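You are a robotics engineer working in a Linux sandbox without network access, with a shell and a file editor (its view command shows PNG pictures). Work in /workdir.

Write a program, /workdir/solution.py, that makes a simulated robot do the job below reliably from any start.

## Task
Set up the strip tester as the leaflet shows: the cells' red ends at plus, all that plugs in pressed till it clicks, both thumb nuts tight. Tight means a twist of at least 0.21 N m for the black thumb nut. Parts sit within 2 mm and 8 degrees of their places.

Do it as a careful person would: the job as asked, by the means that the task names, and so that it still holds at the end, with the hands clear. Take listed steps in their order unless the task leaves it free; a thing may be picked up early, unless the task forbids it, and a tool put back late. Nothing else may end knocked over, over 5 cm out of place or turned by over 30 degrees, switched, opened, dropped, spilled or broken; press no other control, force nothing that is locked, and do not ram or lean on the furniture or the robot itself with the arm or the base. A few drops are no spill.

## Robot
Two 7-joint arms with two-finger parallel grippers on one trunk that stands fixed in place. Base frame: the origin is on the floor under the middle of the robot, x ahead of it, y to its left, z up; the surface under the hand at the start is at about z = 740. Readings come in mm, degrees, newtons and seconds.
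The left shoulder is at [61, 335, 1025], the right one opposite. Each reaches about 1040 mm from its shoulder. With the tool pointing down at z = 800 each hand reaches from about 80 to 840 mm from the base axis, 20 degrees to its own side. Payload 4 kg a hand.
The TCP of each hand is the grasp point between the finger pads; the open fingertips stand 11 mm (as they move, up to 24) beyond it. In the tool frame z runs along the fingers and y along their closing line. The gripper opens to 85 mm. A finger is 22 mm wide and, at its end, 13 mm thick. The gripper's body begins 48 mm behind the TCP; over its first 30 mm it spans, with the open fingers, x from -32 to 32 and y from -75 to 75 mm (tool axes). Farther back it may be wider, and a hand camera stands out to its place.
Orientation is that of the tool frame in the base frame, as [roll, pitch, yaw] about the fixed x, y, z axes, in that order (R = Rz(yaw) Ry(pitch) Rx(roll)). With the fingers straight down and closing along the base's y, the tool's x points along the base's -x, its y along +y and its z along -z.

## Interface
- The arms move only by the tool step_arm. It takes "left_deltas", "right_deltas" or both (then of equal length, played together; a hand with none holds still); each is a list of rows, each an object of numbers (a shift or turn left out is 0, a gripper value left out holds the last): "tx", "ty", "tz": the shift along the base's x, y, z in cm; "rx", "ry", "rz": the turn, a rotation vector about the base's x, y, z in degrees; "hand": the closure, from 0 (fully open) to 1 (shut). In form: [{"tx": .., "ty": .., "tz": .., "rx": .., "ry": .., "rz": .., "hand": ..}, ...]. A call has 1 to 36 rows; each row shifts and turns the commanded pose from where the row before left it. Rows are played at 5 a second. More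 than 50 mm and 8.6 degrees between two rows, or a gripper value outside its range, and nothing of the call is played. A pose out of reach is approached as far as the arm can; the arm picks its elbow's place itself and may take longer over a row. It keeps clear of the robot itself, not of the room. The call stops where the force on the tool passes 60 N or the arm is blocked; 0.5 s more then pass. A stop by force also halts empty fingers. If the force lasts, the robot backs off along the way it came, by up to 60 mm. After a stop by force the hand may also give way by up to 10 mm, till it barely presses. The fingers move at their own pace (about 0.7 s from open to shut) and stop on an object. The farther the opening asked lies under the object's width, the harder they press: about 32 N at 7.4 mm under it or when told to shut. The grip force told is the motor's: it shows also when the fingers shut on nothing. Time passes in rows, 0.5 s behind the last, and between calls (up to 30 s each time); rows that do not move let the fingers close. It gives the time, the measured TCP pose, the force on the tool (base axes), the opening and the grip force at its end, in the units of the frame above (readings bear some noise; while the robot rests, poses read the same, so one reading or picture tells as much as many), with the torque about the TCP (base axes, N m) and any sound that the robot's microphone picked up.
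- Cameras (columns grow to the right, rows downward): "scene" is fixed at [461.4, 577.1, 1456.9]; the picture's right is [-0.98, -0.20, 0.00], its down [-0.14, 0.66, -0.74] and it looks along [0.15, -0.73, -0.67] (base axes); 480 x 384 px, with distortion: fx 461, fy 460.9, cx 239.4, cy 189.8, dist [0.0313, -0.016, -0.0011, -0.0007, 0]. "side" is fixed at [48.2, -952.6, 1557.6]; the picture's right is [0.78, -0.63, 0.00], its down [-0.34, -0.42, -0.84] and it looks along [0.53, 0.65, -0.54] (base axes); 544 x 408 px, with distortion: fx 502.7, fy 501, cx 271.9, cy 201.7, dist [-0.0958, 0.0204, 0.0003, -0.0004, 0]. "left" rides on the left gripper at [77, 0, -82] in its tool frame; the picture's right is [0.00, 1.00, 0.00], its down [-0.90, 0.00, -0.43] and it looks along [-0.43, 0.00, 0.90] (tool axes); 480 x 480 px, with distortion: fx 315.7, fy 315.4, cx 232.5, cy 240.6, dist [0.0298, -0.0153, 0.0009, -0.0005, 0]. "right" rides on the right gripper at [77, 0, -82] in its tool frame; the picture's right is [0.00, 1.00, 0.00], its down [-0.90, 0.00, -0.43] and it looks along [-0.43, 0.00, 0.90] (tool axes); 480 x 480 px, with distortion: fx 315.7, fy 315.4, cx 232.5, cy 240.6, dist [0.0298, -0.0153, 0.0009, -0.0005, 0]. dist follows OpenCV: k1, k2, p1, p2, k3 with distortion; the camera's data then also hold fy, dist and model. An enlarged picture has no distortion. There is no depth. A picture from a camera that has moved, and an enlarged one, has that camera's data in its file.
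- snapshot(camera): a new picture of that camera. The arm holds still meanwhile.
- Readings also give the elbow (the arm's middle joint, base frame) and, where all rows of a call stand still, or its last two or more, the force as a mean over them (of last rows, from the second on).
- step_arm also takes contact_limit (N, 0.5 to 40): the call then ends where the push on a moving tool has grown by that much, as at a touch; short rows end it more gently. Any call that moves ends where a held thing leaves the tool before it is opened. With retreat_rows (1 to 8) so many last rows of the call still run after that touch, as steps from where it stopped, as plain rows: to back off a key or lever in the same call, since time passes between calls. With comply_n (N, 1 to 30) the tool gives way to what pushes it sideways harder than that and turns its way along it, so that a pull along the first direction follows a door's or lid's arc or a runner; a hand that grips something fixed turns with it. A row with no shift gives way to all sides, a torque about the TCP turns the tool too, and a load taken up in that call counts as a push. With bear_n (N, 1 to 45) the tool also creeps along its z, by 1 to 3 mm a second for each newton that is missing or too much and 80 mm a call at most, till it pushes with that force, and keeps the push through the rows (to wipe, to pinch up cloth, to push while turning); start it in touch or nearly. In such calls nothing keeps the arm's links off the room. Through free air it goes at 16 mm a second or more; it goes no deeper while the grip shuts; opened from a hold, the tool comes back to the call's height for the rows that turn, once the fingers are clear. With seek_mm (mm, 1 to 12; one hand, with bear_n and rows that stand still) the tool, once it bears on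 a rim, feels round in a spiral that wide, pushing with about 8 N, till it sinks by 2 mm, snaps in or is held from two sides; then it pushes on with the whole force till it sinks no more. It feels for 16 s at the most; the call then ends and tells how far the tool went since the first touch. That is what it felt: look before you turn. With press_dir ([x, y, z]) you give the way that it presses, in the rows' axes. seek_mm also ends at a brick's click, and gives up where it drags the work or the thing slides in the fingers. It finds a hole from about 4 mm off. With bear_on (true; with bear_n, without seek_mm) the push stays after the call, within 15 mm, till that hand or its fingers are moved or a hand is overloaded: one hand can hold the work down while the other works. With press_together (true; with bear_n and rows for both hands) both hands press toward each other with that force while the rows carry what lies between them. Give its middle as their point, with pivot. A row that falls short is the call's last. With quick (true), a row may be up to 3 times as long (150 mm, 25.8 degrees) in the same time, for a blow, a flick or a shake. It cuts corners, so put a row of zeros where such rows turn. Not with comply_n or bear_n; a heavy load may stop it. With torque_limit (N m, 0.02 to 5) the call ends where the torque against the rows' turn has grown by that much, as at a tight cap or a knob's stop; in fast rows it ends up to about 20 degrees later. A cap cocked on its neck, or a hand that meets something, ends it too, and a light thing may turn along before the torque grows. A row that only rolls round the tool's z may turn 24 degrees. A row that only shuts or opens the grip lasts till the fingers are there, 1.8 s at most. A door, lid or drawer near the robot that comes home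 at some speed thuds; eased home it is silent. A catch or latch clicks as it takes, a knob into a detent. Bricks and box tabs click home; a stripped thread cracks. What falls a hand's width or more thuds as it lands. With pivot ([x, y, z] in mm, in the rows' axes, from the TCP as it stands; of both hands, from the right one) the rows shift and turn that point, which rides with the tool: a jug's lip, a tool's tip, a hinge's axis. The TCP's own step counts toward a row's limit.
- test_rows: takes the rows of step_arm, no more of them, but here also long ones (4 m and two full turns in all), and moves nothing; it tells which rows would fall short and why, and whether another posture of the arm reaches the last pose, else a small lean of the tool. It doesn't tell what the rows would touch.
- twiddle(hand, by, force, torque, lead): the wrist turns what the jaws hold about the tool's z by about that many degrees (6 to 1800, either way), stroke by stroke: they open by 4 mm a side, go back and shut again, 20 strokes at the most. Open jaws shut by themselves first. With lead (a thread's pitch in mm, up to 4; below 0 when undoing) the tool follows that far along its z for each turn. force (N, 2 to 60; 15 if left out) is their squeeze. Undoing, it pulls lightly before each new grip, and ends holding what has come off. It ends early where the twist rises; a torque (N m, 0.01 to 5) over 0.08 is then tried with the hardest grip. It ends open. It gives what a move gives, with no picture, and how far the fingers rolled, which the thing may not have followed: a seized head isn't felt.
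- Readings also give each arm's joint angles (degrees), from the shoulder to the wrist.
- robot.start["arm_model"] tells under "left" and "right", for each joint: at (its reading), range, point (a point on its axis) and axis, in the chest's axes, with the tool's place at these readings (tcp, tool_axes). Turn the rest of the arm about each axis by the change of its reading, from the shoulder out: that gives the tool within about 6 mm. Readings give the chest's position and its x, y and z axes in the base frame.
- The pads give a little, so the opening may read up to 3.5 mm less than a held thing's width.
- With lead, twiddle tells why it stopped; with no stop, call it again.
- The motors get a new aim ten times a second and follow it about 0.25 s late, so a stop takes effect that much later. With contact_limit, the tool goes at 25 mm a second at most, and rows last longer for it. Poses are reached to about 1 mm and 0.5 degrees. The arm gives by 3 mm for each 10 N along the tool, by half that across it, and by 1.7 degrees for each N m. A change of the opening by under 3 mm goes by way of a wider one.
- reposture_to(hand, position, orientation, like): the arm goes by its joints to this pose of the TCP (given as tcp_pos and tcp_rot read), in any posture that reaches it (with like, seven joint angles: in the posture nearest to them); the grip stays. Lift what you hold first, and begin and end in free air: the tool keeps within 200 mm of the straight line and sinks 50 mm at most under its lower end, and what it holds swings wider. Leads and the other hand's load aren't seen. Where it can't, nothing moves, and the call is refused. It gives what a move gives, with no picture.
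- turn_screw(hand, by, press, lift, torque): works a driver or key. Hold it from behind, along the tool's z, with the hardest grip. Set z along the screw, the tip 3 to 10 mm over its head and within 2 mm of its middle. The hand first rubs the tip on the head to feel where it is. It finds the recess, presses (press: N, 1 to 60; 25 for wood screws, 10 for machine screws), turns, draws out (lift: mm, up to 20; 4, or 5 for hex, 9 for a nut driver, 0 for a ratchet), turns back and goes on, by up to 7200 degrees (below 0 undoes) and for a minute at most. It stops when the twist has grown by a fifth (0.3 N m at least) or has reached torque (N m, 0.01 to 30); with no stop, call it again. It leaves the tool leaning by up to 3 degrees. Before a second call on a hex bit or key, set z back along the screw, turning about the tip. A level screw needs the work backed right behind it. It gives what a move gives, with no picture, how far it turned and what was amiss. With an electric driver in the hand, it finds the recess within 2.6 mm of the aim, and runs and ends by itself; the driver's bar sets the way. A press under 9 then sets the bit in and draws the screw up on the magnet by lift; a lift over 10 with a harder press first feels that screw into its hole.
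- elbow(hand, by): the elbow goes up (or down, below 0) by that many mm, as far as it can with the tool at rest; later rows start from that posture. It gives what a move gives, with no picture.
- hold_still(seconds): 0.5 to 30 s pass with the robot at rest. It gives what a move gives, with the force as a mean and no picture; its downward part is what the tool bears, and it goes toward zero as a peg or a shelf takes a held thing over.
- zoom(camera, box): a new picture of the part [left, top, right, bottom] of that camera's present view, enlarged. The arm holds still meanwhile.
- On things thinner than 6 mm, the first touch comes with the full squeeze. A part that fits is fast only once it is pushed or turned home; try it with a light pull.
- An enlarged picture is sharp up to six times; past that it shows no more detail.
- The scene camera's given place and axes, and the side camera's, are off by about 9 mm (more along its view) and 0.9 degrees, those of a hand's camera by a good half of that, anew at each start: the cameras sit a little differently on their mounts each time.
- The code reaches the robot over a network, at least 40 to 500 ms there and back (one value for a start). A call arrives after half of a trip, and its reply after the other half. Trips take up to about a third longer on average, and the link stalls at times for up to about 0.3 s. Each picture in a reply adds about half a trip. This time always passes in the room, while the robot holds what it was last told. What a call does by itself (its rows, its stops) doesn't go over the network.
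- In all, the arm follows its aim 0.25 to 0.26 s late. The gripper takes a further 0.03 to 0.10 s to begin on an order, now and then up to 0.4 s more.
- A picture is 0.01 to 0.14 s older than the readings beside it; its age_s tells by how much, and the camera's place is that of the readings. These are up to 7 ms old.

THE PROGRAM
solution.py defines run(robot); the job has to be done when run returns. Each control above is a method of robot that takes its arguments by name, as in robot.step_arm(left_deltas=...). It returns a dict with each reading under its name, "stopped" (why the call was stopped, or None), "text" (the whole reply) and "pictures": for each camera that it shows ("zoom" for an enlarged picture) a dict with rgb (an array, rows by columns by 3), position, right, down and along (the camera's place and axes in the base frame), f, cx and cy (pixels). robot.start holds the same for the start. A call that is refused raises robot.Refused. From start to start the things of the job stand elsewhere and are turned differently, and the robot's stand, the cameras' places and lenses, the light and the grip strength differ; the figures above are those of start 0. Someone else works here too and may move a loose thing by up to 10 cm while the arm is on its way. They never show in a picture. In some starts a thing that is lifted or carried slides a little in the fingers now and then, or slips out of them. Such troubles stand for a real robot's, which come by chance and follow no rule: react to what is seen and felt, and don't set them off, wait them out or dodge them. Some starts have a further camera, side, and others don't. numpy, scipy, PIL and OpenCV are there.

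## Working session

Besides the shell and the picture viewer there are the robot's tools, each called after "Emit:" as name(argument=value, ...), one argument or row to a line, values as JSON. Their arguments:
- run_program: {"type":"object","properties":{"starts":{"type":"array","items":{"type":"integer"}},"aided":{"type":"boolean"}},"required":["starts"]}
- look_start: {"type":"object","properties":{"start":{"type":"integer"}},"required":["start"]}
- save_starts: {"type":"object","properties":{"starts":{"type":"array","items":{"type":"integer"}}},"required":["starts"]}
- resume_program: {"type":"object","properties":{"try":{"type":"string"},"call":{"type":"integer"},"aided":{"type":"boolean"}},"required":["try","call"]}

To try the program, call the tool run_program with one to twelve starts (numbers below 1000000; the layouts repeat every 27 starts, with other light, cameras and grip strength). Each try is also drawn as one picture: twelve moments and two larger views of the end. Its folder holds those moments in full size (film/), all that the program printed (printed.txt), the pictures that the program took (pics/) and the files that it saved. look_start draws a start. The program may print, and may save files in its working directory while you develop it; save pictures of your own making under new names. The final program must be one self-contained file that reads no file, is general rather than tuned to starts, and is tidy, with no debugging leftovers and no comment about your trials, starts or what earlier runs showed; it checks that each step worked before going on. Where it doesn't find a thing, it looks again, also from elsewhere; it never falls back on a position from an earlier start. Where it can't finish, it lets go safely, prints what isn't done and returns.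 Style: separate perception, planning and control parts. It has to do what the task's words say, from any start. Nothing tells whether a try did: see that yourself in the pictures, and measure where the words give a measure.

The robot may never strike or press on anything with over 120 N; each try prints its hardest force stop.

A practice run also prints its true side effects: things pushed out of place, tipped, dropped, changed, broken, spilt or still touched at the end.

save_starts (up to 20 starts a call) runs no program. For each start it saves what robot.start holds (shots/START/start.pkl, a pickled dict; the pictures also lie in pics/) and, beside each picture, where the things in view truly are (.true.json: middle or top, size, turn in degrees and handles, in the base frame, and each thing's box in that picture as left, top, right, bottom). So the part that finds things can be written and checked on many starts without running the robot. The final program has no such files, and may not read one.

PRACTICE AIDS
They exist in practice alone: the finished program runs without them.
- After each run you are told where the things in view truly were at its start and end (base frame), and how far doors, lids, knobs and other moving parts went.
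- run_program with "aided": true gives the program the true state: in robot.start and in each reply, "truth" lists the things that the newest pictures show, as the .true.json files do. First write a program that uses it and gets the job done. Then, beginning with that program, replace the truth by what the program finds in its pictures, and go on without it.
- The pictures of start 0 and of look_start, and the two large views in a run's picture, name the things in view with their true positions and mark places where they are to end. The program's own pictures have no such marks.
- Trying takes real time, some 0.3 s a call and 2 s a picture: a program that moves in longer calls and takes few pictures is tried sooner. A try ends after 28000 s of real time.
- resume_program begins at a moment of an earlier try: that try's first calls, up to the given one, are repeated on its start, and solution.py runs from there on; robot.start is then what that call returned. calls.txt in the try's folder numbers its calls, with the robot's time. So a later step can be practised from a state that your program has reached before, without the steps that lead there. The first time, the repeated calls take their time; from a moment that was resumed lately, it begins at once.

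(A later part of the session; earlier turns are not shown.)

```bash
cd /workdir; wc -l src/*; cat src/p10_job*
```

```text
    11 src/p0_head.py
   471 src/p10_job.py
   223 src/p1_geometry.py
   208 src/p2_hand.py
   190 src/p3_kit.py
   184 src/p4_vision.py
   105 src/p5_tester.py
   255 src/p6_parts.py
   188 src/p6b_hunt.py
   125 src/p7_bench.py
   299 src/p8_plan.py
   160 src/p8b_route.py
   110 src/p9_rig.py
    86 src/x_debug.py
    18 src/x_drop.py
    40 src/x_e1.py
    89 src/x_lib.py
     1 src/x_model.py
    18 src/x_pop.py
    35 src/x_survey.py
    17 src/x_t1.py
  2833 total
# ======================================================================================
# Control: the job
# ======================================================================================

TIGHT = 0.21
MOST_TRIES = 16
MOST_SCANS = 24


class Job:
    """Surveys the bench and fits the parts in the leaflet's order, checking each."""

    def __init__(self, robot):
        self.rig = Rig(robot)
        self.arms = self.rig.arms
        self.bench = None
        self.busy = None
        self.shaken = False
        self.scans = 0

    # ---- Getting about

    def park(self, arm, held=None, afresh=False):
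        """Take an arm home, and see that it has its usual posture there. Gives whether it got there."""
        if not arm.twisted:
            self.rig.follow(arm, route(Relief(self.bench), arm, arm.home, *bulk([arm.opening], held)))
        if arm.pose.gap(arm.home)[0] > 100:
            way = [arm.aim, arm.aim.raised(arm.home.p[2] - arm.aim.p[2]), Pose(arm.home.p + [60, -100 * arm.side, 0], arm.aim.R)]
            self.rig.follow(arm, [arm.drawn_in(pose) for pose in in_rows(way, 30)])
        self.rig.untangle(arm, afresh)
        return arm.pose.gap(arm.home)[0] < 100

    def employ(self, arm):
        """Have only this arm out over the bench."""
        if self.busy not in (None, arm) and not (self.park(self.busy) or self.park(self.busy)):
            raise Trouble(f"the {self.busy.name} arm could not be taken out of the way")
        self.busy = arm

    def travel(self, arm, goal, opening=None, held=None, relief=None):
        """Move through free air to a goal, if need be by way of a fresh posture. Gives whether the hand got there."""
        relief = relief or Relief(self.bench)
        points, pads = bulk([arm.opening, opening or arm.opening], held)
        for again in (False, True):
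            if again or arm.twisted:
                self.park(arm, held, True)
            if self.rig.follow(arm, route(relief, arm, goal, points, pads), opening):
                return False
            distance, angle = arm.pose.gap(arm.drawn_in(goal))
            if distance < 5 and angle < 3:
                return True
        arm.shunned.append(goal)
        return False

    # ---- Looking

    def survey(self):
        """Find the tester, calibrate the hand cameras on it, and map the parts and the clutter."""
        guess = rough_tester([View(picture) for picture in self.rig.robot.start["pictures"].values()])
        for attempt in range(3):
            if attempt or guess is None:
                for arm in self.arms:
                    self.rig.glide(arm, arm.home.shifted([-60 * attempt, 0, 0]))
                guess = rough_tester(self.rig.room_views())
            if guess is None:
                continue
            rows, closeups, scouts = self.sweep(guess)
            views = [view for row in rows for view in row]
            tester = calibrate(views + closeups, guess)
            if tester:
                break
        else:
            raise Trouble("the tester was not found")
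        white_balance(views, tester)
        self.bench = bench = Bench(tester)
        bench.add_loose(find_parts(views, tester.apply(SEARCH_MIDDLE), SEARCH_HALF, bench.missing, bench.fixed))
        bench.fixtures = find_parts(views, tester.apply([-170, 0, 0]), (110, 290), dict.fromkeys(HOLDERS, 1),
                                    bench.fixed + bench.loose)
        bench.map_clutter(np.vstack([stereo_points(a, b) for row in rows + scouts for a, b in zip(row, row[1:])]))

    def sweep(self, tester):
        """Take the survey's pictures: rows of views of the table, close views of the tester, and pairs of the leaflets."""
        def look(arm, station, *zoom):
            self.rig.glide(arm, station)
            return self.rig.picture(arm, *zoom)

        rows, closeups, scouts = [], [], []
        for arm in self.arms:
            self.rig.glide(arm, arm.home)
            self.rig.untangle(arm)
        for arm in self.arms:
            near, far = survey_stations(arm, tester)
            rows.append([look(arm, station) for station in near])
            closeups.append(look(arm, tester_station(arm, tester), tester.apply([0, -20, 0]), 130))
            rows.append([look(arm, station) for station in far])
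            scouts.append([look(arm, station) for station in scout_stations(arm, tester)])
            self.rig.glide(arm, arm.home)
            self.rig.untangle(arm)
        return rows, closeups, scouts

    def look_round(self, target, radius=None):
        """Pictures of a point from several sides: whole views, or enlarged to a radius about it."""
        relief, views = Relief(self.bench), []
        arm = min(self.arms, key=lambda arm: vantage(relief, arm, target, -UP, 300)[1] + (arm is not self.busy))
        self.employ(arm)
        for sight in [(0.1, 0.35, -1), (0.45, 0, -1), (0.1, -0.35, -1), (-0.2, 0, -1)]:
            pose, cost = vantage(relief, arm, target, sight, 300)
            if np.isfinite(cost):
                self.travel(arm, pose, FULL_OPENING, relief=relief)
                views.append(self.rig.picture(arm, target, radius))
        return views

    def examine(self, part, reach=12):
        """Look closely for a loose part within reach of where it's thought to be. Gives whether it was found and entered."""
        bench, views = self.bench, self.look_round(part.centre, part.kind.shape.radius + reach + 6)
        found = likeliest(part.kind, views, part.centre, reach, bench.ground(), bench.solid, [part.pose])
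        if found and found[0].score > SURE:
            found[0].examined = True
            bench.add_loose(found[:1])
            return True
        return False

    def verify(self, part):
        """Whether close pictures from several sides show a part sitting at its place on the tester."""
        views = self.look_round(part.centre, part.kind.shape.radius + 12)
        seen = refit(part, views, self.blockers(part), [1.5, 1.5, 1.5, 2, 2, 2], (2, 1.2, 0.8))
        return seen.score > 0.85 * SURE and seen.sits_at(part.pose, 3.5 if part.kind.clicks else 2.7, 5)

    def search(self, kind, near):
        """Look for the missing parts of a kind: at the open places near a point, round that point, then all over the table."""
        bench = self.bench
        for other, place in next(filter(None, open_places(bench))):
            part = Part(kind, place)
            if other is kind and bench.missing[kind] and np.linalg.norm((place.p - near)[:2]) < 35 and self.verify(part):
                part.slack = kind.clicks or kind is NUT
                bench.fitted.append(part)
        spots = [bench.tester.pose.apply([x, y, 0]) for x in (-160, 60) for y in (-330, -110, 110, 330)]
        for spot in [near] + sorted(spots, key=lambda spot: np.linalg.norm(spot - near)):
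            if bench.missing[kind]:
                self.scan(np.r_[spot[:2], TABLE + 20])

    def scan(self, spot):
        """Look round a spot: check the loose parts that should be there, and enter the missing ones that are."""
        self.scans += 1
        if self.scans > MOST_SCANS:
            raise Trouble("the search led nowhere")
        bench, views = self.bench, self.look_round(spot)
        for part in list(bench.loose):
            if np.linalg.norm((part.centre - spot)[:2]) < 110 and len(views_of(part, views)) > 2:
                seen = settle(part, views, self.blockers(part))
                if seen.score < 1.25 * FOUND:
                    bench.loose.remove(part)
                elif seen.score > SURE and not seen.sits_at(part.pose, 1.5, 3):
                    bench.loose[bench.loose.index(part)] = seen
        for sought in bench.missing:
            found = likeliest(sought, views, spot, 160, bench.ground(), bench.solid)
            for part in found[:2]:
                if bench.missing[sought] and part.score > 0.75 * found[0].score:
                    self.examine(part)

    def blockers(self, part):
        """The things that may hide a part."""
        return [thing.placed for thing in self.bench.solid if thing is not part]

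    def sight(self, arm, part, spread, reaches):
        """A part as a close picture from where the hand is shows it."""
        view = self.rig.picture(arm, part.centre, max(part.kind.shape.radius + 20, 40))
        return refit(part, [view], self.blockers(part), spread, reaches)

    # ---- Handling

    def approach(self, move, opening):
        """Bring the open fingers just over a part, by a close look at it. Gives the part as seen and the pick, or None."""
        arm, part, bench = move.arm, move.part, self.bench
        relief, points = Relief(bench), bulk([opening])[0]
        self.employ(arm)
        if not self.travel(arm, hover(relief, arm, move.pick, points), opening, relief=relief):
            return None
        seen = self.sight(arm, part, [3, 3, 0, 0, 0, 6], (3, 2, 1.2, 0.8))
        if seen.score < PLAIN and not part.examined:
            bench.loose.remove(part)
            if seen.score < 0.7 * FOUND or not self.examine(seen):
                self.search(part.kind, part.centre)
            return None
        if seen.score < SURE:
            seen = part
        distance, angle = seen.pose.gap(part.pose)
        pick = seen.pose @ part.pose.inverse() @ move.pick
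        bench.loose[bench.loose.index(part)], seen.examined = seen, part.examined
        rise = np.clip(relief.shortfall(pick, points, 7) + 8, 25, 70)
        if distance < 3 and angle < 4 and self.travel(arm, pick.shifted(rise * way_out(pick)), relief=relief):
            return seen, pick
        return None

    def take(self, move):
        """Pick up a part. Gives it with its pose in the tool's frame, or None."""
        arm, rig = move.arm, self.rig
        opening = roomy_opening(Relief(self.bench, move.part), move.pick, move.width)
        part, pick = self.approach(move, opening) or (None, None)
        if not part:
            return None
        self.bench.loose.remove(part)
        start, ceiling = arm.aim, pick.p[2] + np.ptp(part.corners[:, 2]) / 10
        for stride in (5, 2, 2, 2):
            if rig.slide(arm, pick, stride, contact_limit=5) or arm.pose.gap(pick)[0] < 1.8 and arm.pose.p[2] < ceiling:
                break
        if arm.pose.gap(pick)[0] < 3:
            rig.follow(arm, [0])
            held = Held(part.kind, arm.pose.inverse() @ part.pose, part.score, None if move.goal else arm.opening)
            held.examined = part.examined
            if arm.opening > 2.5 and abs(arm.opening - held.width) < 3:
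                stuck = rig.slide(arm, arm.aim.raised(6), 3, contact_limit=12) or rig.slide(arm, arm.aim.raised(22), 9)
                if rig.still_holds(arm, held) and not stuck or arm.pose.p[2] > pick.p[2] + 20:
                    return held
        rig.release(arm, opening, start.p - arm.aim.p)
        for either in self.arms:
            either.shunned += [pick, pick @ Pose(R=about_z(180))]
        self.search(part.kind, part.centre)
        return None

    def bring(self, arm, held, goal, fitting):
        """Carry a part to just over a goal and see how it sits in the fingers.

        Gives the part as held and the tool pose that puts it at the goal; that is None if it can't be done.
        """
        kind, relief, examined, held = held.kind, Relief(self.bench), held.examined, held.squared()
        snug = Relief(self.bench, sleeved=[goal]) if fitting and kind is SLEEVE else relief
        for _ in range(2):
            cost, tool = holding_stance(snug, arm, held, goal, fitting)
            if not self.rig.still_holds(arm, held) or cost > 2 * BLOCKED:
                return held, None
            cargo = held.pose.apply(kind.shape.points)
            above = tool.raised(max(kind.lead * fitting + 18, relief.shortfall(tool, cargo, 5) + 14))
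            arrived = self.travel(arm, above, held=held, relief=relief)
            if not (self.rig.still_holds(arm, held) and arrived):
                return held, None
            seen = seen_in_hand(held, self.rig.picture(arm, arm.pose.apply(held.centre), max(kind.shape.radius + 12, 30)))
            if seen.score < SURE:
                return held, tool if examined or not fitting else None
            distance, angle = seen.pose.gap(held.pose)
            tool, held = tool @ held.pose @ seen.pose.inverse(), seen
            if distance < 3 and angle < 4:
                break
        return held, tool

    def insert(self, arm, held, tool, goal):
        """Lower the held part to the tool pose that puts it at a goal. Gives whether it went home."""
        rig, kind = self.rig, held.kind
        tipped = Part(kind, goal).corners[:, 2].min() - Part(kind, tool @ held.pose).corners[:, 2].min()

        def short():
            return arm.pose.p[2] - tool.p[2] - np.clip(tipped, 0, 2)

        def home():
            return "snap" in rig.sounds and short() < 7 if kind.clicks else short() < 2.5

        def lower(aside=0.0):
            """From just over the rim, make up for the arm's error and come down till something is touched."""
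            arm.settle(None)
            line = tool.shifted(aside * self.bench.tester.pose.R[:, 0])
            way = [arm.aim, line.raised(kind.lead + 3), line.raised(-3)]
            rig.follow(arm, [arm.drawn_in(pose) for pose in in_rows(way, 2.5, 2)], contact_limit=4)

        rig.heard("snap")
        rig.slide(arm, tool.raised(kind.lead + 4), 4, contact_limit=4)
        lower()
        if kind is STRIP:
            # Rubbing round on the pins would work the blocks loose, so the strip is lifted for each new try.
            for aside in (1.3, -1.3, 0.0):
                if rig.still_holds(arm, held) and short() > 1.6:
                    lower(aside)
        elif rig.still_holds(arm, held) and not home() and (kind.clicks or short() > kind.lead - 3):
            rig.seek(arm, 10, 4)
        if rig.still_holds(arm, held) and not home():
            rig.slide(arm, arm.aim.raised(-max(short(), 0) - 8), 1.5, contact_limit=16 if kind.clicks else 7)
        if kind is CELL and home():
            rig.slide(arm, arm.aim.raised(-max(short(), 0) - 4), 1, contact_limit=8)
        return home()

    def let_go(self, arm, held):
        """Open the fingers and draw them off the part. Gives the part where it was left."""
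        part, tool = Part(held.kind, arm.pose @ held.pose), arm.pose
        opening = roomy_opening(Relief(self.bench, sleeved=[part.pose] * (held.kind is SLEEVE)), tool, held.width)
        self.bench.loose.append(part)
        height = np.clip(Relief(self.bench).shortfall(tool, bulk([opening])[0], 7) + 5, 15, 60)
        self.rig.release(arm, opening, height * way_out(tool))
        self.bench.loose.remove(part)
        return part

    def set_down(self, arm, held, rest=None):
        """Put the held part on the table: in a given pose if that can be done, else on any free spot as it is held."""
        tool = None
        if rest:
            held, tool = self.bring(arm, held, rest, False)
        for _ in range(3):
            if tool is None:
                tool = spare_stance(self.bench, arm, held)
                tool = tool if tool and self.travel(arm, tool.raised(30), held=held) else None
                self.rig.still_holds(arm, held)
        if tool is None:
            raise Trouble(f"the {held.kind.name} could not be put down")
        self.rig.slide(arm, tool.raised(-12), 2.5, contact_limit=3)
        part = self.let_go(arm, Held(held.kind, held.pose, held.score, arm.opening))
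        flat = laid_flat(part.kind, part.pose)
        if flat and rest:
            self.bench.add_loose([Part(part.kind, flat)])
        elif not self.examine(part, 35):
            self.search(part.kind, part.centre)

    def fit(self, arm, held, goal):
        """Fit the held part to its place and check it. Where it doesn't go home, put it down."""
        for _ in range(2):
            held, tool = self.bring(arm, held, goal, True)
            if tool is None:
                break
            if self.insert(arm, held, tool, goal):
                self.let_go(arm, held)
                part = Part(held.kind, goal)
                part.slack = part.kind is NUT
                return self.inspect(arm, part, tool)
            self.rig.slide(arm, tool.raised(held.kind.lead + 18), 5)
        self.set_down(arm, held)

    def inspect(self, arm, part, tool):
        """See whether a part that was let go at a tool pose sits in its place. If so, enter it as fitted; else find it."""
        bench = self.bench
        bench.fitted.append(part)
        self.travel(arm, hover(Relief(bench), arm, tool, bulk([arm.opening])[0]))
        seen = self.sight(arm, part, [1.5, 1.5, 0, 0, 0, 2], (2, 1.2, 0.8))
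        if not (seen.score > SURE and seen.sits_at(part.pose, 2.2, 4) or self.verify(part)):
            bench.fitted.remove(part)
            self.search(part.kind, part.centre)

    def press(self, part):
        """Press a fitted part home with the shut fingertips."""
        arm, tool = pressing_stance(Relief(self.bench, part), self.arms, part)
        part.slack = False
        if arm:
            self.employ(arm)
            if self.travel(arm, tool.raised(15), 0.1):
                self.rig.slide(arm, tool.raised(-8), 2, contact_limit=11)
                self.rig.slide(arm, tool.raised(20), 10)

    def tighten(self, nut):
        """Run a thumb nut down its post stroke by stroke, and turn it tight."""
        rig, bench = self.rig, self.bench
        down = nut.pose.raised(-NUT_TRAVEL)
        arm, stroke = nut_stroke(Relief(bench, nut), self.arms, down, self.busy)
        if arm:
            self.employ(arm)
        if not (arm and self.travel(arm, stroke[0].raised(30), 38)):
            raise Trouble("a thumb nut is out of reach")
        rig.slide(arm, stroke[0].raised(1), 5, contact_limit=5)
        arc, stride = STROKE_STEP * (len(stroke) - 1), 24 if angle_between(stroke[0].R[:, 2], -UP) < 5 else 16

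        def at(angle):
            return stroke[0].swung(about_z(-angle), down.p)

        def swing(first, last):
            return [at(angle) for angle in np.linspace(first, last, int(abs(last - first) / stride) + 2)[1:]]

        def reached():
            return (stroke[0].heading - arm.pose.heading + 20) % 360 - 20

        def comes_tight():
            """Turn on in small steps, aiming at a good margin; the more the pads slip, the less of it is asked."""
            rig.follow(arm, [0])
            for angle in np.arange(reached(), arc, 3)[1:16]:
                rig.follow(arm, [at(angle)])
                twists.append((arm.torque + np.cross(arm.pose.p - down.p, arm.force) / 1000)[2])
                margin = max(0.11 - 0.002 * len(twists), 0.035)
                if twists[-1] > TIGHT + 0.18 or np.mean(sorted(twists)[-2:]) > TIGHT + margin:
                    return True
            return False

        twists = [0.0]
        for _ in range(int(1.6 * 360 * NUT_TRAVEL / THREAD_PITCH / arc) + 3):
            if rig.follow(arm, [24, *swing(0, arc)], quick=True, torque_limit=0.13) and comes_tight():
                rig.release(arm, 38, 30 * UP)
                bench.fitted.remove(nut)
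                return self.inspect(arm, Part(NUT, down), arm.pose.raised(-30))
            rig.follow(arm, [38, *[pose.raised(1) for pose in swing(reached(), 0)]], quick=True)
        raise Trouble("a thumb nut did not come tight")

    # ---- The whole

    def carry_out(self, move):
        """Make a move. Where the part is lost on the way, find it again."""
        arm, kind = move.arm, move.part.kind
        try:
            held = self.take(move)
            if held:
                (self.fit if move.fitting else self.set_down)(arm, held, move.goal)
        except Lost:
            self.shaken = True
            self.rig.slide(arm, arm.aim.raised(30), 10)
            self.search(kind, arm.pose.p + fingertip(0) * arm.pose.R[:, 2])
        if self.rig.heard("pop"):
            self.bench.loosen((move.goal or move.pick).p)

    def audit(self):
        """After a fall, check the fitted parts that nothing holds down yet."""
        fitted, self.shaken = self.bench.fitted, False
        if not any(part.kind is PLATE for part in fitted):
            for part in [part for part in fitted if part.kind in (STOP, STRIP)]:
                if not self.verify(part):
                    fitted.remove(part)
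                    self.search(part.kind, part.centre)

    def advance(self):
        """Do what comes next: make a fitted part fast, clear the tester of a stray part, or fit the leaflet's next part."""
        bench = self.bench
        for part in bench.fitted:
            if part.slack and not bench.strays:
                return self.tighten(part) if part.kind is NUT else self.press(part)
        parts = bench.strays[:1]
        if parts:
            kind, self.shaken = parts[0].kind, True
            goals = [place for step in open_places(bench) for other, place in step if other is kind]
        elif self.shaken:
            return self.audit()
        else:
            kind, goals = next_places(bench)
            parts = [part for part in bench.loose if part.kind is kind]
        if not parts:
            self.search(kind, bench.tester.centre)
            if bench.missing[kind] and not any(part.kind is kind for part in bench.loose):
                raise Trouble(f"the next {kind.name} was not found")
            return None
        move = best_move(bench, self.arms, parts, goals, self.busy, not bench.strays)
        if move is None:
            raise Trouble(f"no way to fit the next {kind.name} was found")
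        return self.carry_out(move)

    def undone(self):
        """What is still to do, in words."""
        if not self.bench:
            return ["everything"]
        return ([f"{kind.name} (not fitted)" for step in open_places(self.bench) for kind, _ in step]
                + [f"{part.kind.name} (not fast)" for part in self.bench.fitted if part.slack])

    def do(self):
        """Do the job, for as long as it gets on."""
        self.survey()
        most = tries = 0
        while self.undone():
            if len(self.bench.fitted) > most:
                most, tries, self.scans = len(self.bench.fitted), 0, 0
                for arm in self.arms:
                    arm.shunned.clear()
            tries += 1
            if tries > MOST_TRIES:
                raise Trouble("the tries led nowhere")
            self.advance()

    def finish(self):
        """Lay down what the hand may still hold, and take it clear of the bench."""
        arm = self.busy
        if arm:
            if arm.squeeze > 5 and arm.opening > 2.5:
                self.rig.slide(arm, arm.aim.raised(TABLE - arm.aim.p[2]), 5, contact_limit=3)
                self.rig.release(arm, arm.opening + 12, 40 * UP)
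            self.park(arm)


def run(robot):
    job = Job(robot)
    try:
        job.do()
    except Exception as trouble:
        print(f"Stopped: {trouble}. Not done: {', '.join(job.undone())}.")
    job.finish()
```

```bash
cd /workdir; cat src/p9_rig.py src/p7_bench.py src/p3_kit.py
```

```text
# ======================================================================================
# Control: motions and pictures
# ======================================================================================

class Trouble(Exception):
    """Something that keeps the job from going on."""


class Lost(Exception):
    """The part that was held has left the fingers."""


def closure(opening):
    return float(np.clip(1 - opening / FULL_OPENING, 0, 1))


class Rig:
    """Sends motions to the robot, takes pictures, and keeps the readings and the sounds heard."""

    def __init__(self, robot):
        self.robot = robot
        self.arms = [Arm(name, robot.start) for name in ("left", "right")]
        self.sounds = []

    def call(self, control, **arguments):
        reply = getattr(self.robot, control)(**arguments)
        for arm in self.arms:
            arm.read(reply)
        for line in reply["text"].splitlines():
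            if line.startswith("heard:"):
                self.sounds += [sound.strip() for sound in line[6:].split(",")]
        return reply

    def heard(self, sound):
        """Whether that sound came since it was last asked for."""
        came = sound in self.sounds
        self.sounds = [other for other in self.sounds if other != sound]
        return came

    def follow(self, arm, steps, opening=None, **options):
        """Play one row for each step: a pose to go to, or an opening to wait for. Gives why it was stopped, or None.

        opening is one that the fingers take on the way.
        """
        rows, aim = [], arm.aim
        for step in steps:
            if isinstance(step, Pose):
                change = [*(step.p - aim.p) / 10, *turn_vector(step.R @ aim.R.T)]
                rows.append(dict(zip(("tx", "ty", "tz", "rx", "ry", "rz"), map(float, change))))
                aim = step
            else:
                rows.append({"hand": closure(step)})
        if opening is not None:
            rows[0]["hand"] = closure(opening)
        for first in range(0, len(rows), 36):
            stopped = self.call("step_arm", **{f"{arm.name}_deltas": rows[first:first + 36]}, **options)["stopped"]
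            if stopped:
                break
        arm.settle(None if stopped or "bear_n" in options else aim)
        return stopped

    def glide(self, arm, goal, opening=None):
        """Move straight to a goal, high over the table."""
        if self.follow(arm, in_rows(arm.legs([goal])[0]) + [arm.drawn_in(goal)], opening):
            raise Trouble(f"the {arm.name} arm was stopped on its way")

    def slide(self, arm, goal, stride, **options):
        """Move a short way along a straight line, by so many millimetres a row."""
        return self.follow(arm, [arm.drawn_in(pose) for pose in in_rows([arm.aim, goal], stride, 4)], **options)

    def seek(self, arm, force, width):
        """Feel round for a hole below what the hand holds, and push it in."""
        self.follow(arm, [arm.aim] * 3, bear_n=force, seek_mm=width, press_dir=[0, 0, -1])

    def release(self, arm, opening, way):
        """Ease off, open the fingers, and shift the tool by way."""
        eased = arm.aim.shifted(arm.give * (np.linalg.norm(arm.force) > 3))
        self.follow(arm, [eased, opening, *map(arm.drawn_in, in_rows([eased, eased.shifted(way)], 10))])

    def still_holds(self, arm, held):
        """Whether the fingers hold a part as they did. Raises Lost where they are empty."""
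        if abs(arm.opening - held.width) > 3.5:
            self.follow(arm, [0, 0])
        if arm.opening < 2.5:
            raise Lost
        return abs(arm.opening - held.width) <= 3.5

    def untangle(self, arm, always=False):
        """From high over the near side of the table, bring the arm home in its usual posture, unless it's there."""
        usual = arm.pose.gap(arm.home)[0] < 30 and arm.swivel < 28 and arm.joints[1] > 5 and not arm.twisted
        if arm.pose.p[2] > TABLE + 220 and arm.pose.p[0] < arm.home.p[0] + 180 and (always or not usual):
            angles = Rotation.from_matrix(arm.home.R).as_euler("xyz", degrees=True)
            with contextlib.suppress(self.robot.Refused):
                self.call("reposture_to", hand=arm.name, position=arm.home.p.tolist(), orientation=angles.tolist(),
                          like=arm.HOME_JOINTS)
            arm.settle(None)

    def picture(self, arm, centre=None, radius=None):
        """A picture by a hand's camera: the whole view, or enlarged to a radius about a point."""
        corner, size = np.zeros(2), PICTURE_SIZE
        if radius:
            seen = (arm.pose @ arm.camera).local(centre)
            size = int(np.clip(2 * arm.focal * radius / max(seen[2], 1.0), 80, PICTURE_SIZE))
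            corner = np.clip(seen[:2] / max(seen[2], 1.0) * arm.focal + arm.principal - size / 2, 0, PICTURE_SIZE - size)
        left, top = map(int, corner)
        return View(self.robot.zoom(camera=arm.name, box=[left, top, left + size, top + size])["pictures"]["zoom"], arm)

    def room_views(self):
        """New pictures by all the cameras."""
        return [View(self.robot.snapshot(camera=name)["pictures"][name]) for name in self.robot.start["pictures"]]
SEARCH_MIDDLE, SEARCH_HALF = (-30, 0, 0), (320, 480)


def stereo_points(a, b, nearest=110.0, focal=260.0, size=520, band=65, margin=15):
    """Points in space that two views, taken side by side, both show. They are matched in overlapping bands of rows."""
    base = b.pose.p - a.pose.p
    down = unit(np.cross(a.pose.R[:, 2] + b.pose.R[:, 2], base))
    axes = np.c_[unit(base), down, np.cross(unit(base), down)]
    span = 16 * int(focal * np.linalg.norm(base) / nearest / 16 + 1)
    matcher = cv2.StereoSGBM_create(0, span, 3, 216, 864, 1, 31, 12, 60, 2, cv2.STEREO_SGBM_MODE_HH4)

    def covariance(p, q):
        return cv2.blur(p * q, (9, 7)) - cv2.blur(p, (9, 7)) * cv2.blur(q, (9, 7))

    def points_in(top):
        u, v = np.float32(np.meshgrid(np.arange(size + span), np.arange(band + 2 * margin)))
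        rays = np.dstack([(u - size / 2 - span) / focal, (v + top - margin - size / 2) / focal, np.ones_like(u)]) @ axes.T
        images, masks, greys = [], [], []
        for view in (a, b):
            pixels = view.project(view.pose.p + rays)
            images.append(view.sample(view.rgb, pixels))
            masks.append(cv2.erode(view.sample(view.clear, pixels, cv2.INTER_NEAREST), np.ones((7, 7))))
            greys.append(cv2.GaussianBlur(images[-1].mean(2, dtype=np.float32), (0, 0), 0.8))
        shift = matcher.compute(*images).astype(np.float32) / 16
        one, other = greys[0], cv2.remap(greys[1], u - shift, v, cv2.INTER_LINEAR)
        alike = covariance(one, other) / np.sqrt((covariance(one, one) + 4) * (covariance(other, other) + 4))
        shared = masks[0] & cv2.remap(masks[1], u - shift, v, cv2.INTER_NEAREST)
        sure = (shift > 5) & (shared > 0) & (alike > 0.85) & (np.abs(cv2.Sobel(one, -1, 1, 0)) > 24)
        sure[:margin] = sure[-margin:] = False
        return a.pose.p + rays[sure] * focal * np.linalg.norm(base) / shift[sure, None]

    return np.vstack([points_in(top) for top in range(0, size, band)])


class Bench:
    """What is known to be on the table: the tester, fixtures, loose and fitted parts, and other clutter."""

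    LOW, SIZE = np.array([-340, -620]), (760, 1240)

    def __init__(self, tester):
        self.tester = Part(TESTER, tester)
        self.fixtures, self.loose, self.fitted = [], [], []
        self.corner = np.round(tester.p[:2]).astype(int) + self.LOW
        self.clutter = np.zeros(self.SIZE, np.float32)
        self.extent = self.tester.corners[:, :2]

    @property
    def fixed(self):
        return [self.tester, *self.fixtures, *self.fitted]

    @property
    def solid(self):
        """The things whose shapes are known well."""
        return [self.tester, *self.fitted, *self.loose]

    @property
    def missing(self):
        """How many parts of each kind are neither fitted nor known to lie about."""
        wanted = collections.Counter(kind for step in LEAFLET for kind, _ in step)
        return wanted - collections.Counter(part.kind for part in self.fitted + self.loose)

    @property
    def strays(self):
        """The loose parts that lie on the tester."""
        return [part for part in self.loose if (np.abs(self.tester.pose.local(part.pose.apply(part.kind.core)) - [0, 0, 60])
                                                < [72, 136, 60]).all(1).any()]

    def cells(self, points):
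        index = np.rint(points[..., :2] - self.corner).astype(np.int32)
        return np.clip(index[..., 0], 0, self.SIZE[0] - 1), np.clip(index[..., 1], 0, self.SIZE[1] - 1)

    def heights(self, things):
        """Map of the things' tops, one cell to a square millimetre."""
        heights = np.zeros(self.SIZE, np.float32)
        for thing in things:
            points = thing.tops
            np.maximum.at(heights, self.cells(points), points[:, 2])
        return heights

    def ground(self):
        """A function that gives the height of what a falling part would land on under some points."""
        heights = np.maximum(self.heights(self.fixed + self.loose), np.where(self.clutter > TABLE + 50, self.clutter, TABLE))
        return lambda points: heights[self.cells(points)]

    def map_clutter(self, points):
        """Enter as obstacles the points that stand on the table in clusters and belong to no known thing."""
        points = points[(points[:, 2] > TABLE + 10) & (np.abs(points[:, :2] - self.corner - np.array(self.SIZE) / 2)
                                                       < np.array(self.SIZE) / 2).all(1)]
        points = points[cKDTree(points).query(points, [14])[0][:, 0] < 6]
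        known = grown(self.heights(self.fixed + self.loose), 12)
        points = points[known[self.cells(points)] == 0]
        np.maximum.at(self.clutter, self.cells(points), points[:, 2])
        self.clutter = grown(self.clutter, 3)
        _, label, statistics, _ = cv2.connectedComponentsWithStats((self.clutter > 0).astype(np.uint8))
        self.clutter[statistics[label, cv2.CC_STAT_AREA] < 190] = 0
        self.clutter = cv2.erode(self.clutter, np.ones((5, 5)))
        # What stands tall behind the tester is taken to go on rising where the cameras lose sight of it.
        back = self.clutter[self.cells(self.tester.corners)[0].max():]
        rise = 2.0 * np.arange(len(back))[:, None]
        ramp = np.maximum.accumulate(np.where(back > TABLE + 50, back - rise, -np.inf)) + rise
        ramp = cv2.morphologyEx(np.maximum(ramp, 0).astype(np.float32), cv2.MORPH_CLOSE, np.ones((1, 41)))
        np.maximum(back, np.minimum(ramp - 15, TABLE + 320), out=back)
        unseen = np.abs(np.arange(self.SIZE[1]) + self.LOW[1]) > SEARCH_HALF[1]
        self.clutter[:, unseen] = np.maximum(self.clutter[:, unseen], TABLE + 130)

    def loosen(self, point):
        """Note that a plugged part near a point has come unlatched. The strip has to come off blocks that need a press."""
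        for part in self.fitted:
            part.slack |= part.kind.clicks and np.linalg.norm(part.centre - point) < 60
        if any(part.kind is BLOCK and part.slack for part in self.fitted) and all(part.kind is not PLATE for part in self.fitted):
            self.loose += [part for part in self.fitted if part.kind is STRIP]
            self.fitted = [part for part in self.fitted if part.kind is not STRIP]

    def add_loose(self, parts):
        """Enter parts that were found, and take them out of the clutter."""
        self.loose += parts
        self.clutter[(grown(self.heights(parts), 12) > 0) & (self.clutter < TABLE + 50)] = 0
        self.extent = np.vstack([self.extent, *[part.centre[:2] for part in parts]])


def grown(heights, radius, start=0):
    """A height map with everything on it widened by a radius; start is the radius that it has been widened by."""
    for step in range(start, radius):
        heights = cv2.dilate(heights, cv2.getStructuringElement(cv2.MORPH_RECT if step % 5 in (0, 3) else cv2.MORPH_CROSS, (3, 3)))
    return heights
# ======================================================================================
# The kit: shapes of the tester and of its parts, and where the leaflet puts them
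# ======================================================================================

TABLE = 740.0
DECK = TABLE + 34.0

# Places on the tester: x from its front to its back, y to the left, from the middle of the deck.
RAIL_X, ROW_X = 34.0, -44.0
SOCKETS = {"fuse": (ROW_X, -14), "relay": (ROW_X, -47), "green lamp": (ROW_X, -83), "red lamp": (ROW_X, -117)}
SLOTS = np.arange(-2.5, 3) * 21
POSTS = (-104, 104)
CELL_BAYS = (39.5, 105.5)
THREAD_PITCH = 1.25
NUT_TRAVEL = 7.5

HALF_TURNS = [(0, 0, 0), (0, 0, 180)]
ROUND = [(0, 0, angle) for angle in range(0, 360, 15)]


class Tint:
    """A range of colours: two colour differences and brightness, all relative to the tester's deck.

    printed is the share of the surface that is covered with fine print.
    """

    def __init__(self, red_green, yellow_blue, brightness, printed=0.0):
        self.printed = printed
        self.low, self.high = np.array([red_green, yellow_blue, brightness], np.float32).T

    def likeness(self, colours):
        r, g, b = np.moveaxis(colours, -1, 0)
        light = (r + g + b) / 3
        features = ((r - g) / (light + 0.1), ((r + g) / 2 - b) / (light + 0.1), light)
        off = sum(np.maximum(np.maximum(low - f, f - high), 0) ** 2
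                  for f, low, high in zip(features, self.low, self.high))
        return np.exp(-off / 0.1 ** 2)


class Pinch:
    """Two opposite faces that the fingers can hold: the axis between them and the box that they bound."""

    def __init__(self, axis, solid, slides=(-4, 0, 4)):
        self.axis, self.slides = axis, slides
        self.low, self.high = solid.corners.min(0), solid.corners.max(0)


class Kind:
    """A sort of part or fixture.

    tints pairs colour ranges with points inside it. turns are the rotations that leave it alike.
    tumbles are the ways that it may lie after a fall, perches those in which it may rest on a holder.
    lead is how far it travels in its guide on the tester, and clicks whether it snaps home there.
    """

    def __init__(self, name, shape, tints=(), turns=HALF_TURNS, pinches=(), tumbles=(), perches=(),
                 lead=0.0, clicks=False):
        self.name, self.shape, self.pinches, self.lead, self.clicks = name, shape, pinches, lead, clicks
        self.tints = [(tint, np.array(points, float)) for tint, points in tints]
        self.turns = Pose.stack([Pose(R=turn(vector)) for vector in turns])
        main = shape.solids[0]
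        self.core = np.vstack([main.centre + share * (main.corners[::len(main.corners) // 8] - main.centre) for share in (0.15, 0.5, 0.85)])
        self.body = spread_out(np.vstack([shape.corners, shape.points, self.core]), 48)
        self.gyration = np.sqrt(self.body.var(0).sum() - self.body.var(0))
        self.upright = self.resting((0, 0, 0))
        self.tumbles = [self.resting(vector) for vector in tumbles]
        self.perches = [self.resting(vector, lift) for vector, lift in perches]

    def swatches(self, eye):
        """Each tint with its points, and which of those no other solid of the part hides from an eye."""
        return [(tint, points, ~np.any([solid.hides(eye, points) & (solid.distance(points) > 0.1)
                                        for solid in self.shape.solids[:2]], axis=0)) for tint, points in self.tints]

    def resting(self, vector, lift=0.0):
        """The pose, turned so, in which its lowest point is lift over the table and its middle over the origin."""
        R = turn(vector)
        return Pose([*-(R @ self.shape.centre)[:2], TABLE + lift - (self.shape.corners @ R[2]).min()], R)


def both_signs(*values):
    return list(itertools.product(*[(-value, value) for value in values]))


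def lattice(x, y, z):
    return list(itertools.product(x, y, z))


def plug_in(name, body, plug, tint, pins=()):
    """A box on a plug."""
    x, y, _ = body.corners.max(0) - 3
    return Kind(name, Shape([body, plug, *pins]), [(tint, lattice((-x, 0, x), (-y, y), [body.centre[2]])), PLUG],
                pinches=[Pinch(0, body), Pinch(1, body)], tumbles=[(90, 0, 0), (0, 90, 0), (180, 0, 0)],
                lead=7, clicks=True)


def lamp(name, tint):
    """A dome on a plug."""
    body = lathe([(10.3, 7), (10.3, 17), (9.8, 20.1), (8.3, 22.9), (6.1, 25.1), (3.2, 26.5), (0.9, 27)], sides=24)
    return Kind(name, Shape([body, cylinder(7, (0, 7), sides=16)], creases=False),
                [(tint, lattice((-4, 4), (-4, 4), (12, 19))), PLUG], ROUND, [Pinch(1, box(0.1, 20, (7, 19)), (-6, 0, 6))],
                [(90, 0, 0)], lead=7, clicks=True)


def wheel(name, radius, bore, height, tint, points, lead):
    """A cylinder with a bore, alike from both ends."""
    marks = circle(bore, height / 2) + circle(bore, -height / 2, facing=-1)
    flips = [turn_vector(turn(vector) @ turn([180, 0, 0])) for vector in ROUND]
    return Kind(name, Shape([cylinder(radius, (-height / 2, height / 2))], marks), [(tint, points)], ROUND + flips,
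                [Pinch(1, box(0.1, 2 * radius, height), (-8, 0, 8))], [(90, 0, 0)], lead=lead)


WHITE = Tint((-0.08, 0.08), (-0.08, 0.12), (0.7, 2))
PLUG = (Tint((-0.3, 0.2), (-0.4, 0.2), (0, 0.55)), lattice((-4, 4), (-1, 1), [2.5]))

BLOCK = plug_in("probe block", box(30, 18, (7, 20)), box(21, 12, (0, 7)), Tint((0.25, 0.8), (0.15, 0.65), (0.2, 0.75)),
                [cylinder(1.25, (20, 25), at, 6) for at in both_signs(5.5, 4.5)])
RELAY = plug_in("relay", box(27.6, 19.8, (7.5, 36.8)), box(20, 14, (0, 7.5)), Tint((-0.7, -0.16), (-1.3, -0.42), (0.2, 0.8)))
FUSE = plug_in("fuse", box(23.6, 11.8, (7.5, 24.5)), box(17, 7, (0, 7.5)), Tint((0.05, 0.5), (0.55, 1.5), (0.3, 1.1)))
GREEN_LAMP = lamp("green lamp", Tint((-1.5, -0.55), (0, 0.6), (0.2, 0.8)))
RED_LAMP = lamp("red lamp", Tint((0.8, 2.2), (0.3, 1.2), (0.2, 0.8)))
NUT = wheel("thumb nut", 13.8, 4.2, 15, Tint((-0.15, 0.15), (-0.15, 0.15), (0, 0.42)),
            lattice((-6, 6), (-6, 6), [0]), lead=8.5)
SLEEVE = wheel("spacer sleeve", 8.6, 5, 33, Tint((-0.3, 0.1), (-0.35, 0.15), (0.2, 1.5)),
               lattice((-4.5, 4.5), (-4.5, 4.5), [15]), lead=57)
STOP = Kind("end stop",
            Shape([box((-5, 14), 48, (0, 32)), *[box((-14, -5), y, (0, 32)) for y in ((-24, -17.5), (17.5, 24))]],
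                  [edge for y in (-12, 12) for edge in circle(3.7, 32, (4.5, y)) + circle(3.7, 0, (4.5, y), -1)]),
            [(WHITE, lattice((0, 9), (-20, -4, 4, 20), [30]))], [(0, 0, 0)],
            [Pinch(1, box(28, 48, (0, 32))), Pinch(0, box((-5, 14), 12, (0, 32)), [0])],
            [(0, 90, 0), (0, -90, 0), (90, 0, 0), (-90, 0, 0), (180, 0, 0)], lead=9)
STRIP = Kind("sample strip",
             Shape([box(125, 34, (3.8, 5.4)), box(124, 28, (0, 3.8))],
                   [edge for x in SLOTS for edge in oblong(5.4, 6, 5.4, (x + 1, -3.9)) + oblong(3.2, 8, 5.4, (x - 8.3, -3.4))]
                   + [edge for x in SLOTS[1:] - 10.5 for edge in outline([(x, -15, 5.4), (x, 15, 5.4)])]),
             [(Tint((-0.12, 0.03), (-0.2, 0.03), (0.55, 1.3), 0.2), lattice(SLOTS, (3, 9), [5.4])),
              (Tint((-0.2, 0.2), (-0.2, 0.2), (0, 0.55)), lattice(SLOTS + 1, [-3.9], [5.4]))], [(0, 0, 0)],
             [Pinch(1, box(124, 34, (0, 5.6)), range(-50, 51, 10))],
             perches=[((0, 0, 0), 12), ((0, 0, 0), 5), ((0, 9, 0), 0), ((0, -9, 0), 0), ((18, 0, 0), 0), ((-18, 0, 0), 0)],
             lead=6)
PLATE = Kind("press plate", Shape([box(238, 48, (0, 8))], [edge for x in POSTS for edge in circle(5, 8, (x, 0))]),
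             [(Tint((-0.3, 0), (-0.3, 0.03), (0.5, 1.4)), lattice((-90, -45, 0, 45, 90), (-15, 15), [4]))],
             pinches=[Pinch(1, box(238, 48, (0, 8)), range(-60, 61, 15))],
             perches=[((0, 0, 0), 12), ((0, 4, 0), 0), ((26, 0, 0), 0)], lead=24)
CELL = Kind("cell", Shape([Solid(cylinder(7, (-25, 25), sides=24).corners[:, ::-1])]),
            [(Tint((-1.2, -0.35), (-0.6, -0.1), (0.2, 0.9)), lattice((-20, -10, 0, 7), (-2, 2), [0])),
             (Tint((0.6, 2.2), (0.2, 1.2), (0.2, 0.9)), lattice((17, 21), (-2, 2), [0]))],
            [(angle, 0, 0) for angle in range(0, 360, 15)], [Pinch(1, box(50, 14, 0.1), (-8, 0, 8))],
            perches=[((0, 0, 0), 4)], lead=11, clicks=True)

HOLDERS = [
    Kind("cell holder",
         Shape([box(90, 68, (0, 4)), *[box(4, 6, (4, 12), at[:2]) for at in lattice((-34.5, -15.5, 15.5, 34.5), (-20, 20), [0])]],
               creases=False), [(WHITE, lattice((-40, 0, 40), (-30, 30), [4]))]),
    Kind("strip holder", Shape([box(40, 144, (0, 4)), box(12, 124, (4, 12))], creases=False),
         [(WHITE, lattice((-15, 15), (-68, 68), [4]))]),
    Kind("plate holder", Shape([box(32, 180, (0, 4)), *[box(30, 10, (4, 12), (0, y)) for y in (-60, 60)]], creases=False),
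         [(Tint((-0.25, 0.08), (-0.25, 0.12), (0.6, 2)), lattice([0], (-75, -30, 30, 75), [4]))])]

# How the flat parts rest on their holders, where leaning fingers have room to take them.
SEATS = {(STRIP, HOLDERS[1]): [Pose([0, 0, 12], about_z(heading)) for heading in (90, -90)],
         (PLATE, HOLDERS[2]): [Pose([0, 0, 12], about_z(90))]}

TESTER_MARKS = Shape([box(148, 276, (-34, 0)), box(30.7, 125.8, (0, 8), (RAIL_X, 0)),
                      box(24.4, 14.5, (0, 8), SOCKETS["fuse"]), box(28.5, 22.5, (0, 8), SOCKETS["relay"]),
                      cylinder(11.9, (0, 8), SOCKETS["green lamp"]), cylinder(11.9, (0, 8), SOCKETS["red lamp"]),
                      *[box(21.8, 2.5, (0, 15.5), (ROW_X, y - 29.1)) for y in CELL_BAYS]], creases=False)
TESTER = Kind("tester", Shape([*TESTER_MARKS.solids,
                               *[box(24, 22, (-34, -28), (0, y)) for y in (-149, 149)],
                               *[cylinder(4, (0, 57), (RAIL_X, y), 12) for y in POSTS],
                               *[cylinder(3, (0, 9), (RAIL_X + x, y), 8) for x, y in both_signs(12, 74.5)],
                               *[box(22, 60, (0, 3), (ROW_X, y)) for y in CELL_BAYS],
                               *[box(22, 2.5, (0, 15.5), (ROW_X, y + 28)) for y in CELL_BAYS],
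                               *[box(4, 6, (0, 14), (ROW_X + x, bay + y)) for bay in CELL_BAYS for x, y in both_signs(8.5, 19)]],
                              spacing=6, creases=False))


def place(x, y, z, heading=0):
    return Pose([x, y, z], about_z(heading))


# The leaflet's steps in their order; each lists kinds and their places on the tester.
LEAFLET = [[(BLOCK, place(RAIL_X, y, 1)) for y in SLOTS],
           [(STOP, place(RAIL_X, 70 * side, 0, 90 * side)) for side in (-1, 1)],
           [(STRIP, place(RAIL_X, 0, 26, -90))],
           [(SLEEVE, place(RAIL_X, y, 16.5)) for y in POSTS],
           [(PLATE, place(RAIL_X, 0, 33, 90))],
           [(NUT, place(RAIL_X, y, 56)) for y in POSTS],
           [(CELL, place(ROW_X, y, 10, -90)) for y in CELL_BAYS],
           [(kind, place(*SOCKETS[kind.name], 1)) for kind in (FUSE, RELAY)],
           [(kind, place(*SOCKETS[kind.name], 1)) for kind in (GREEN_LAMP, RED_LAMP)]]
```

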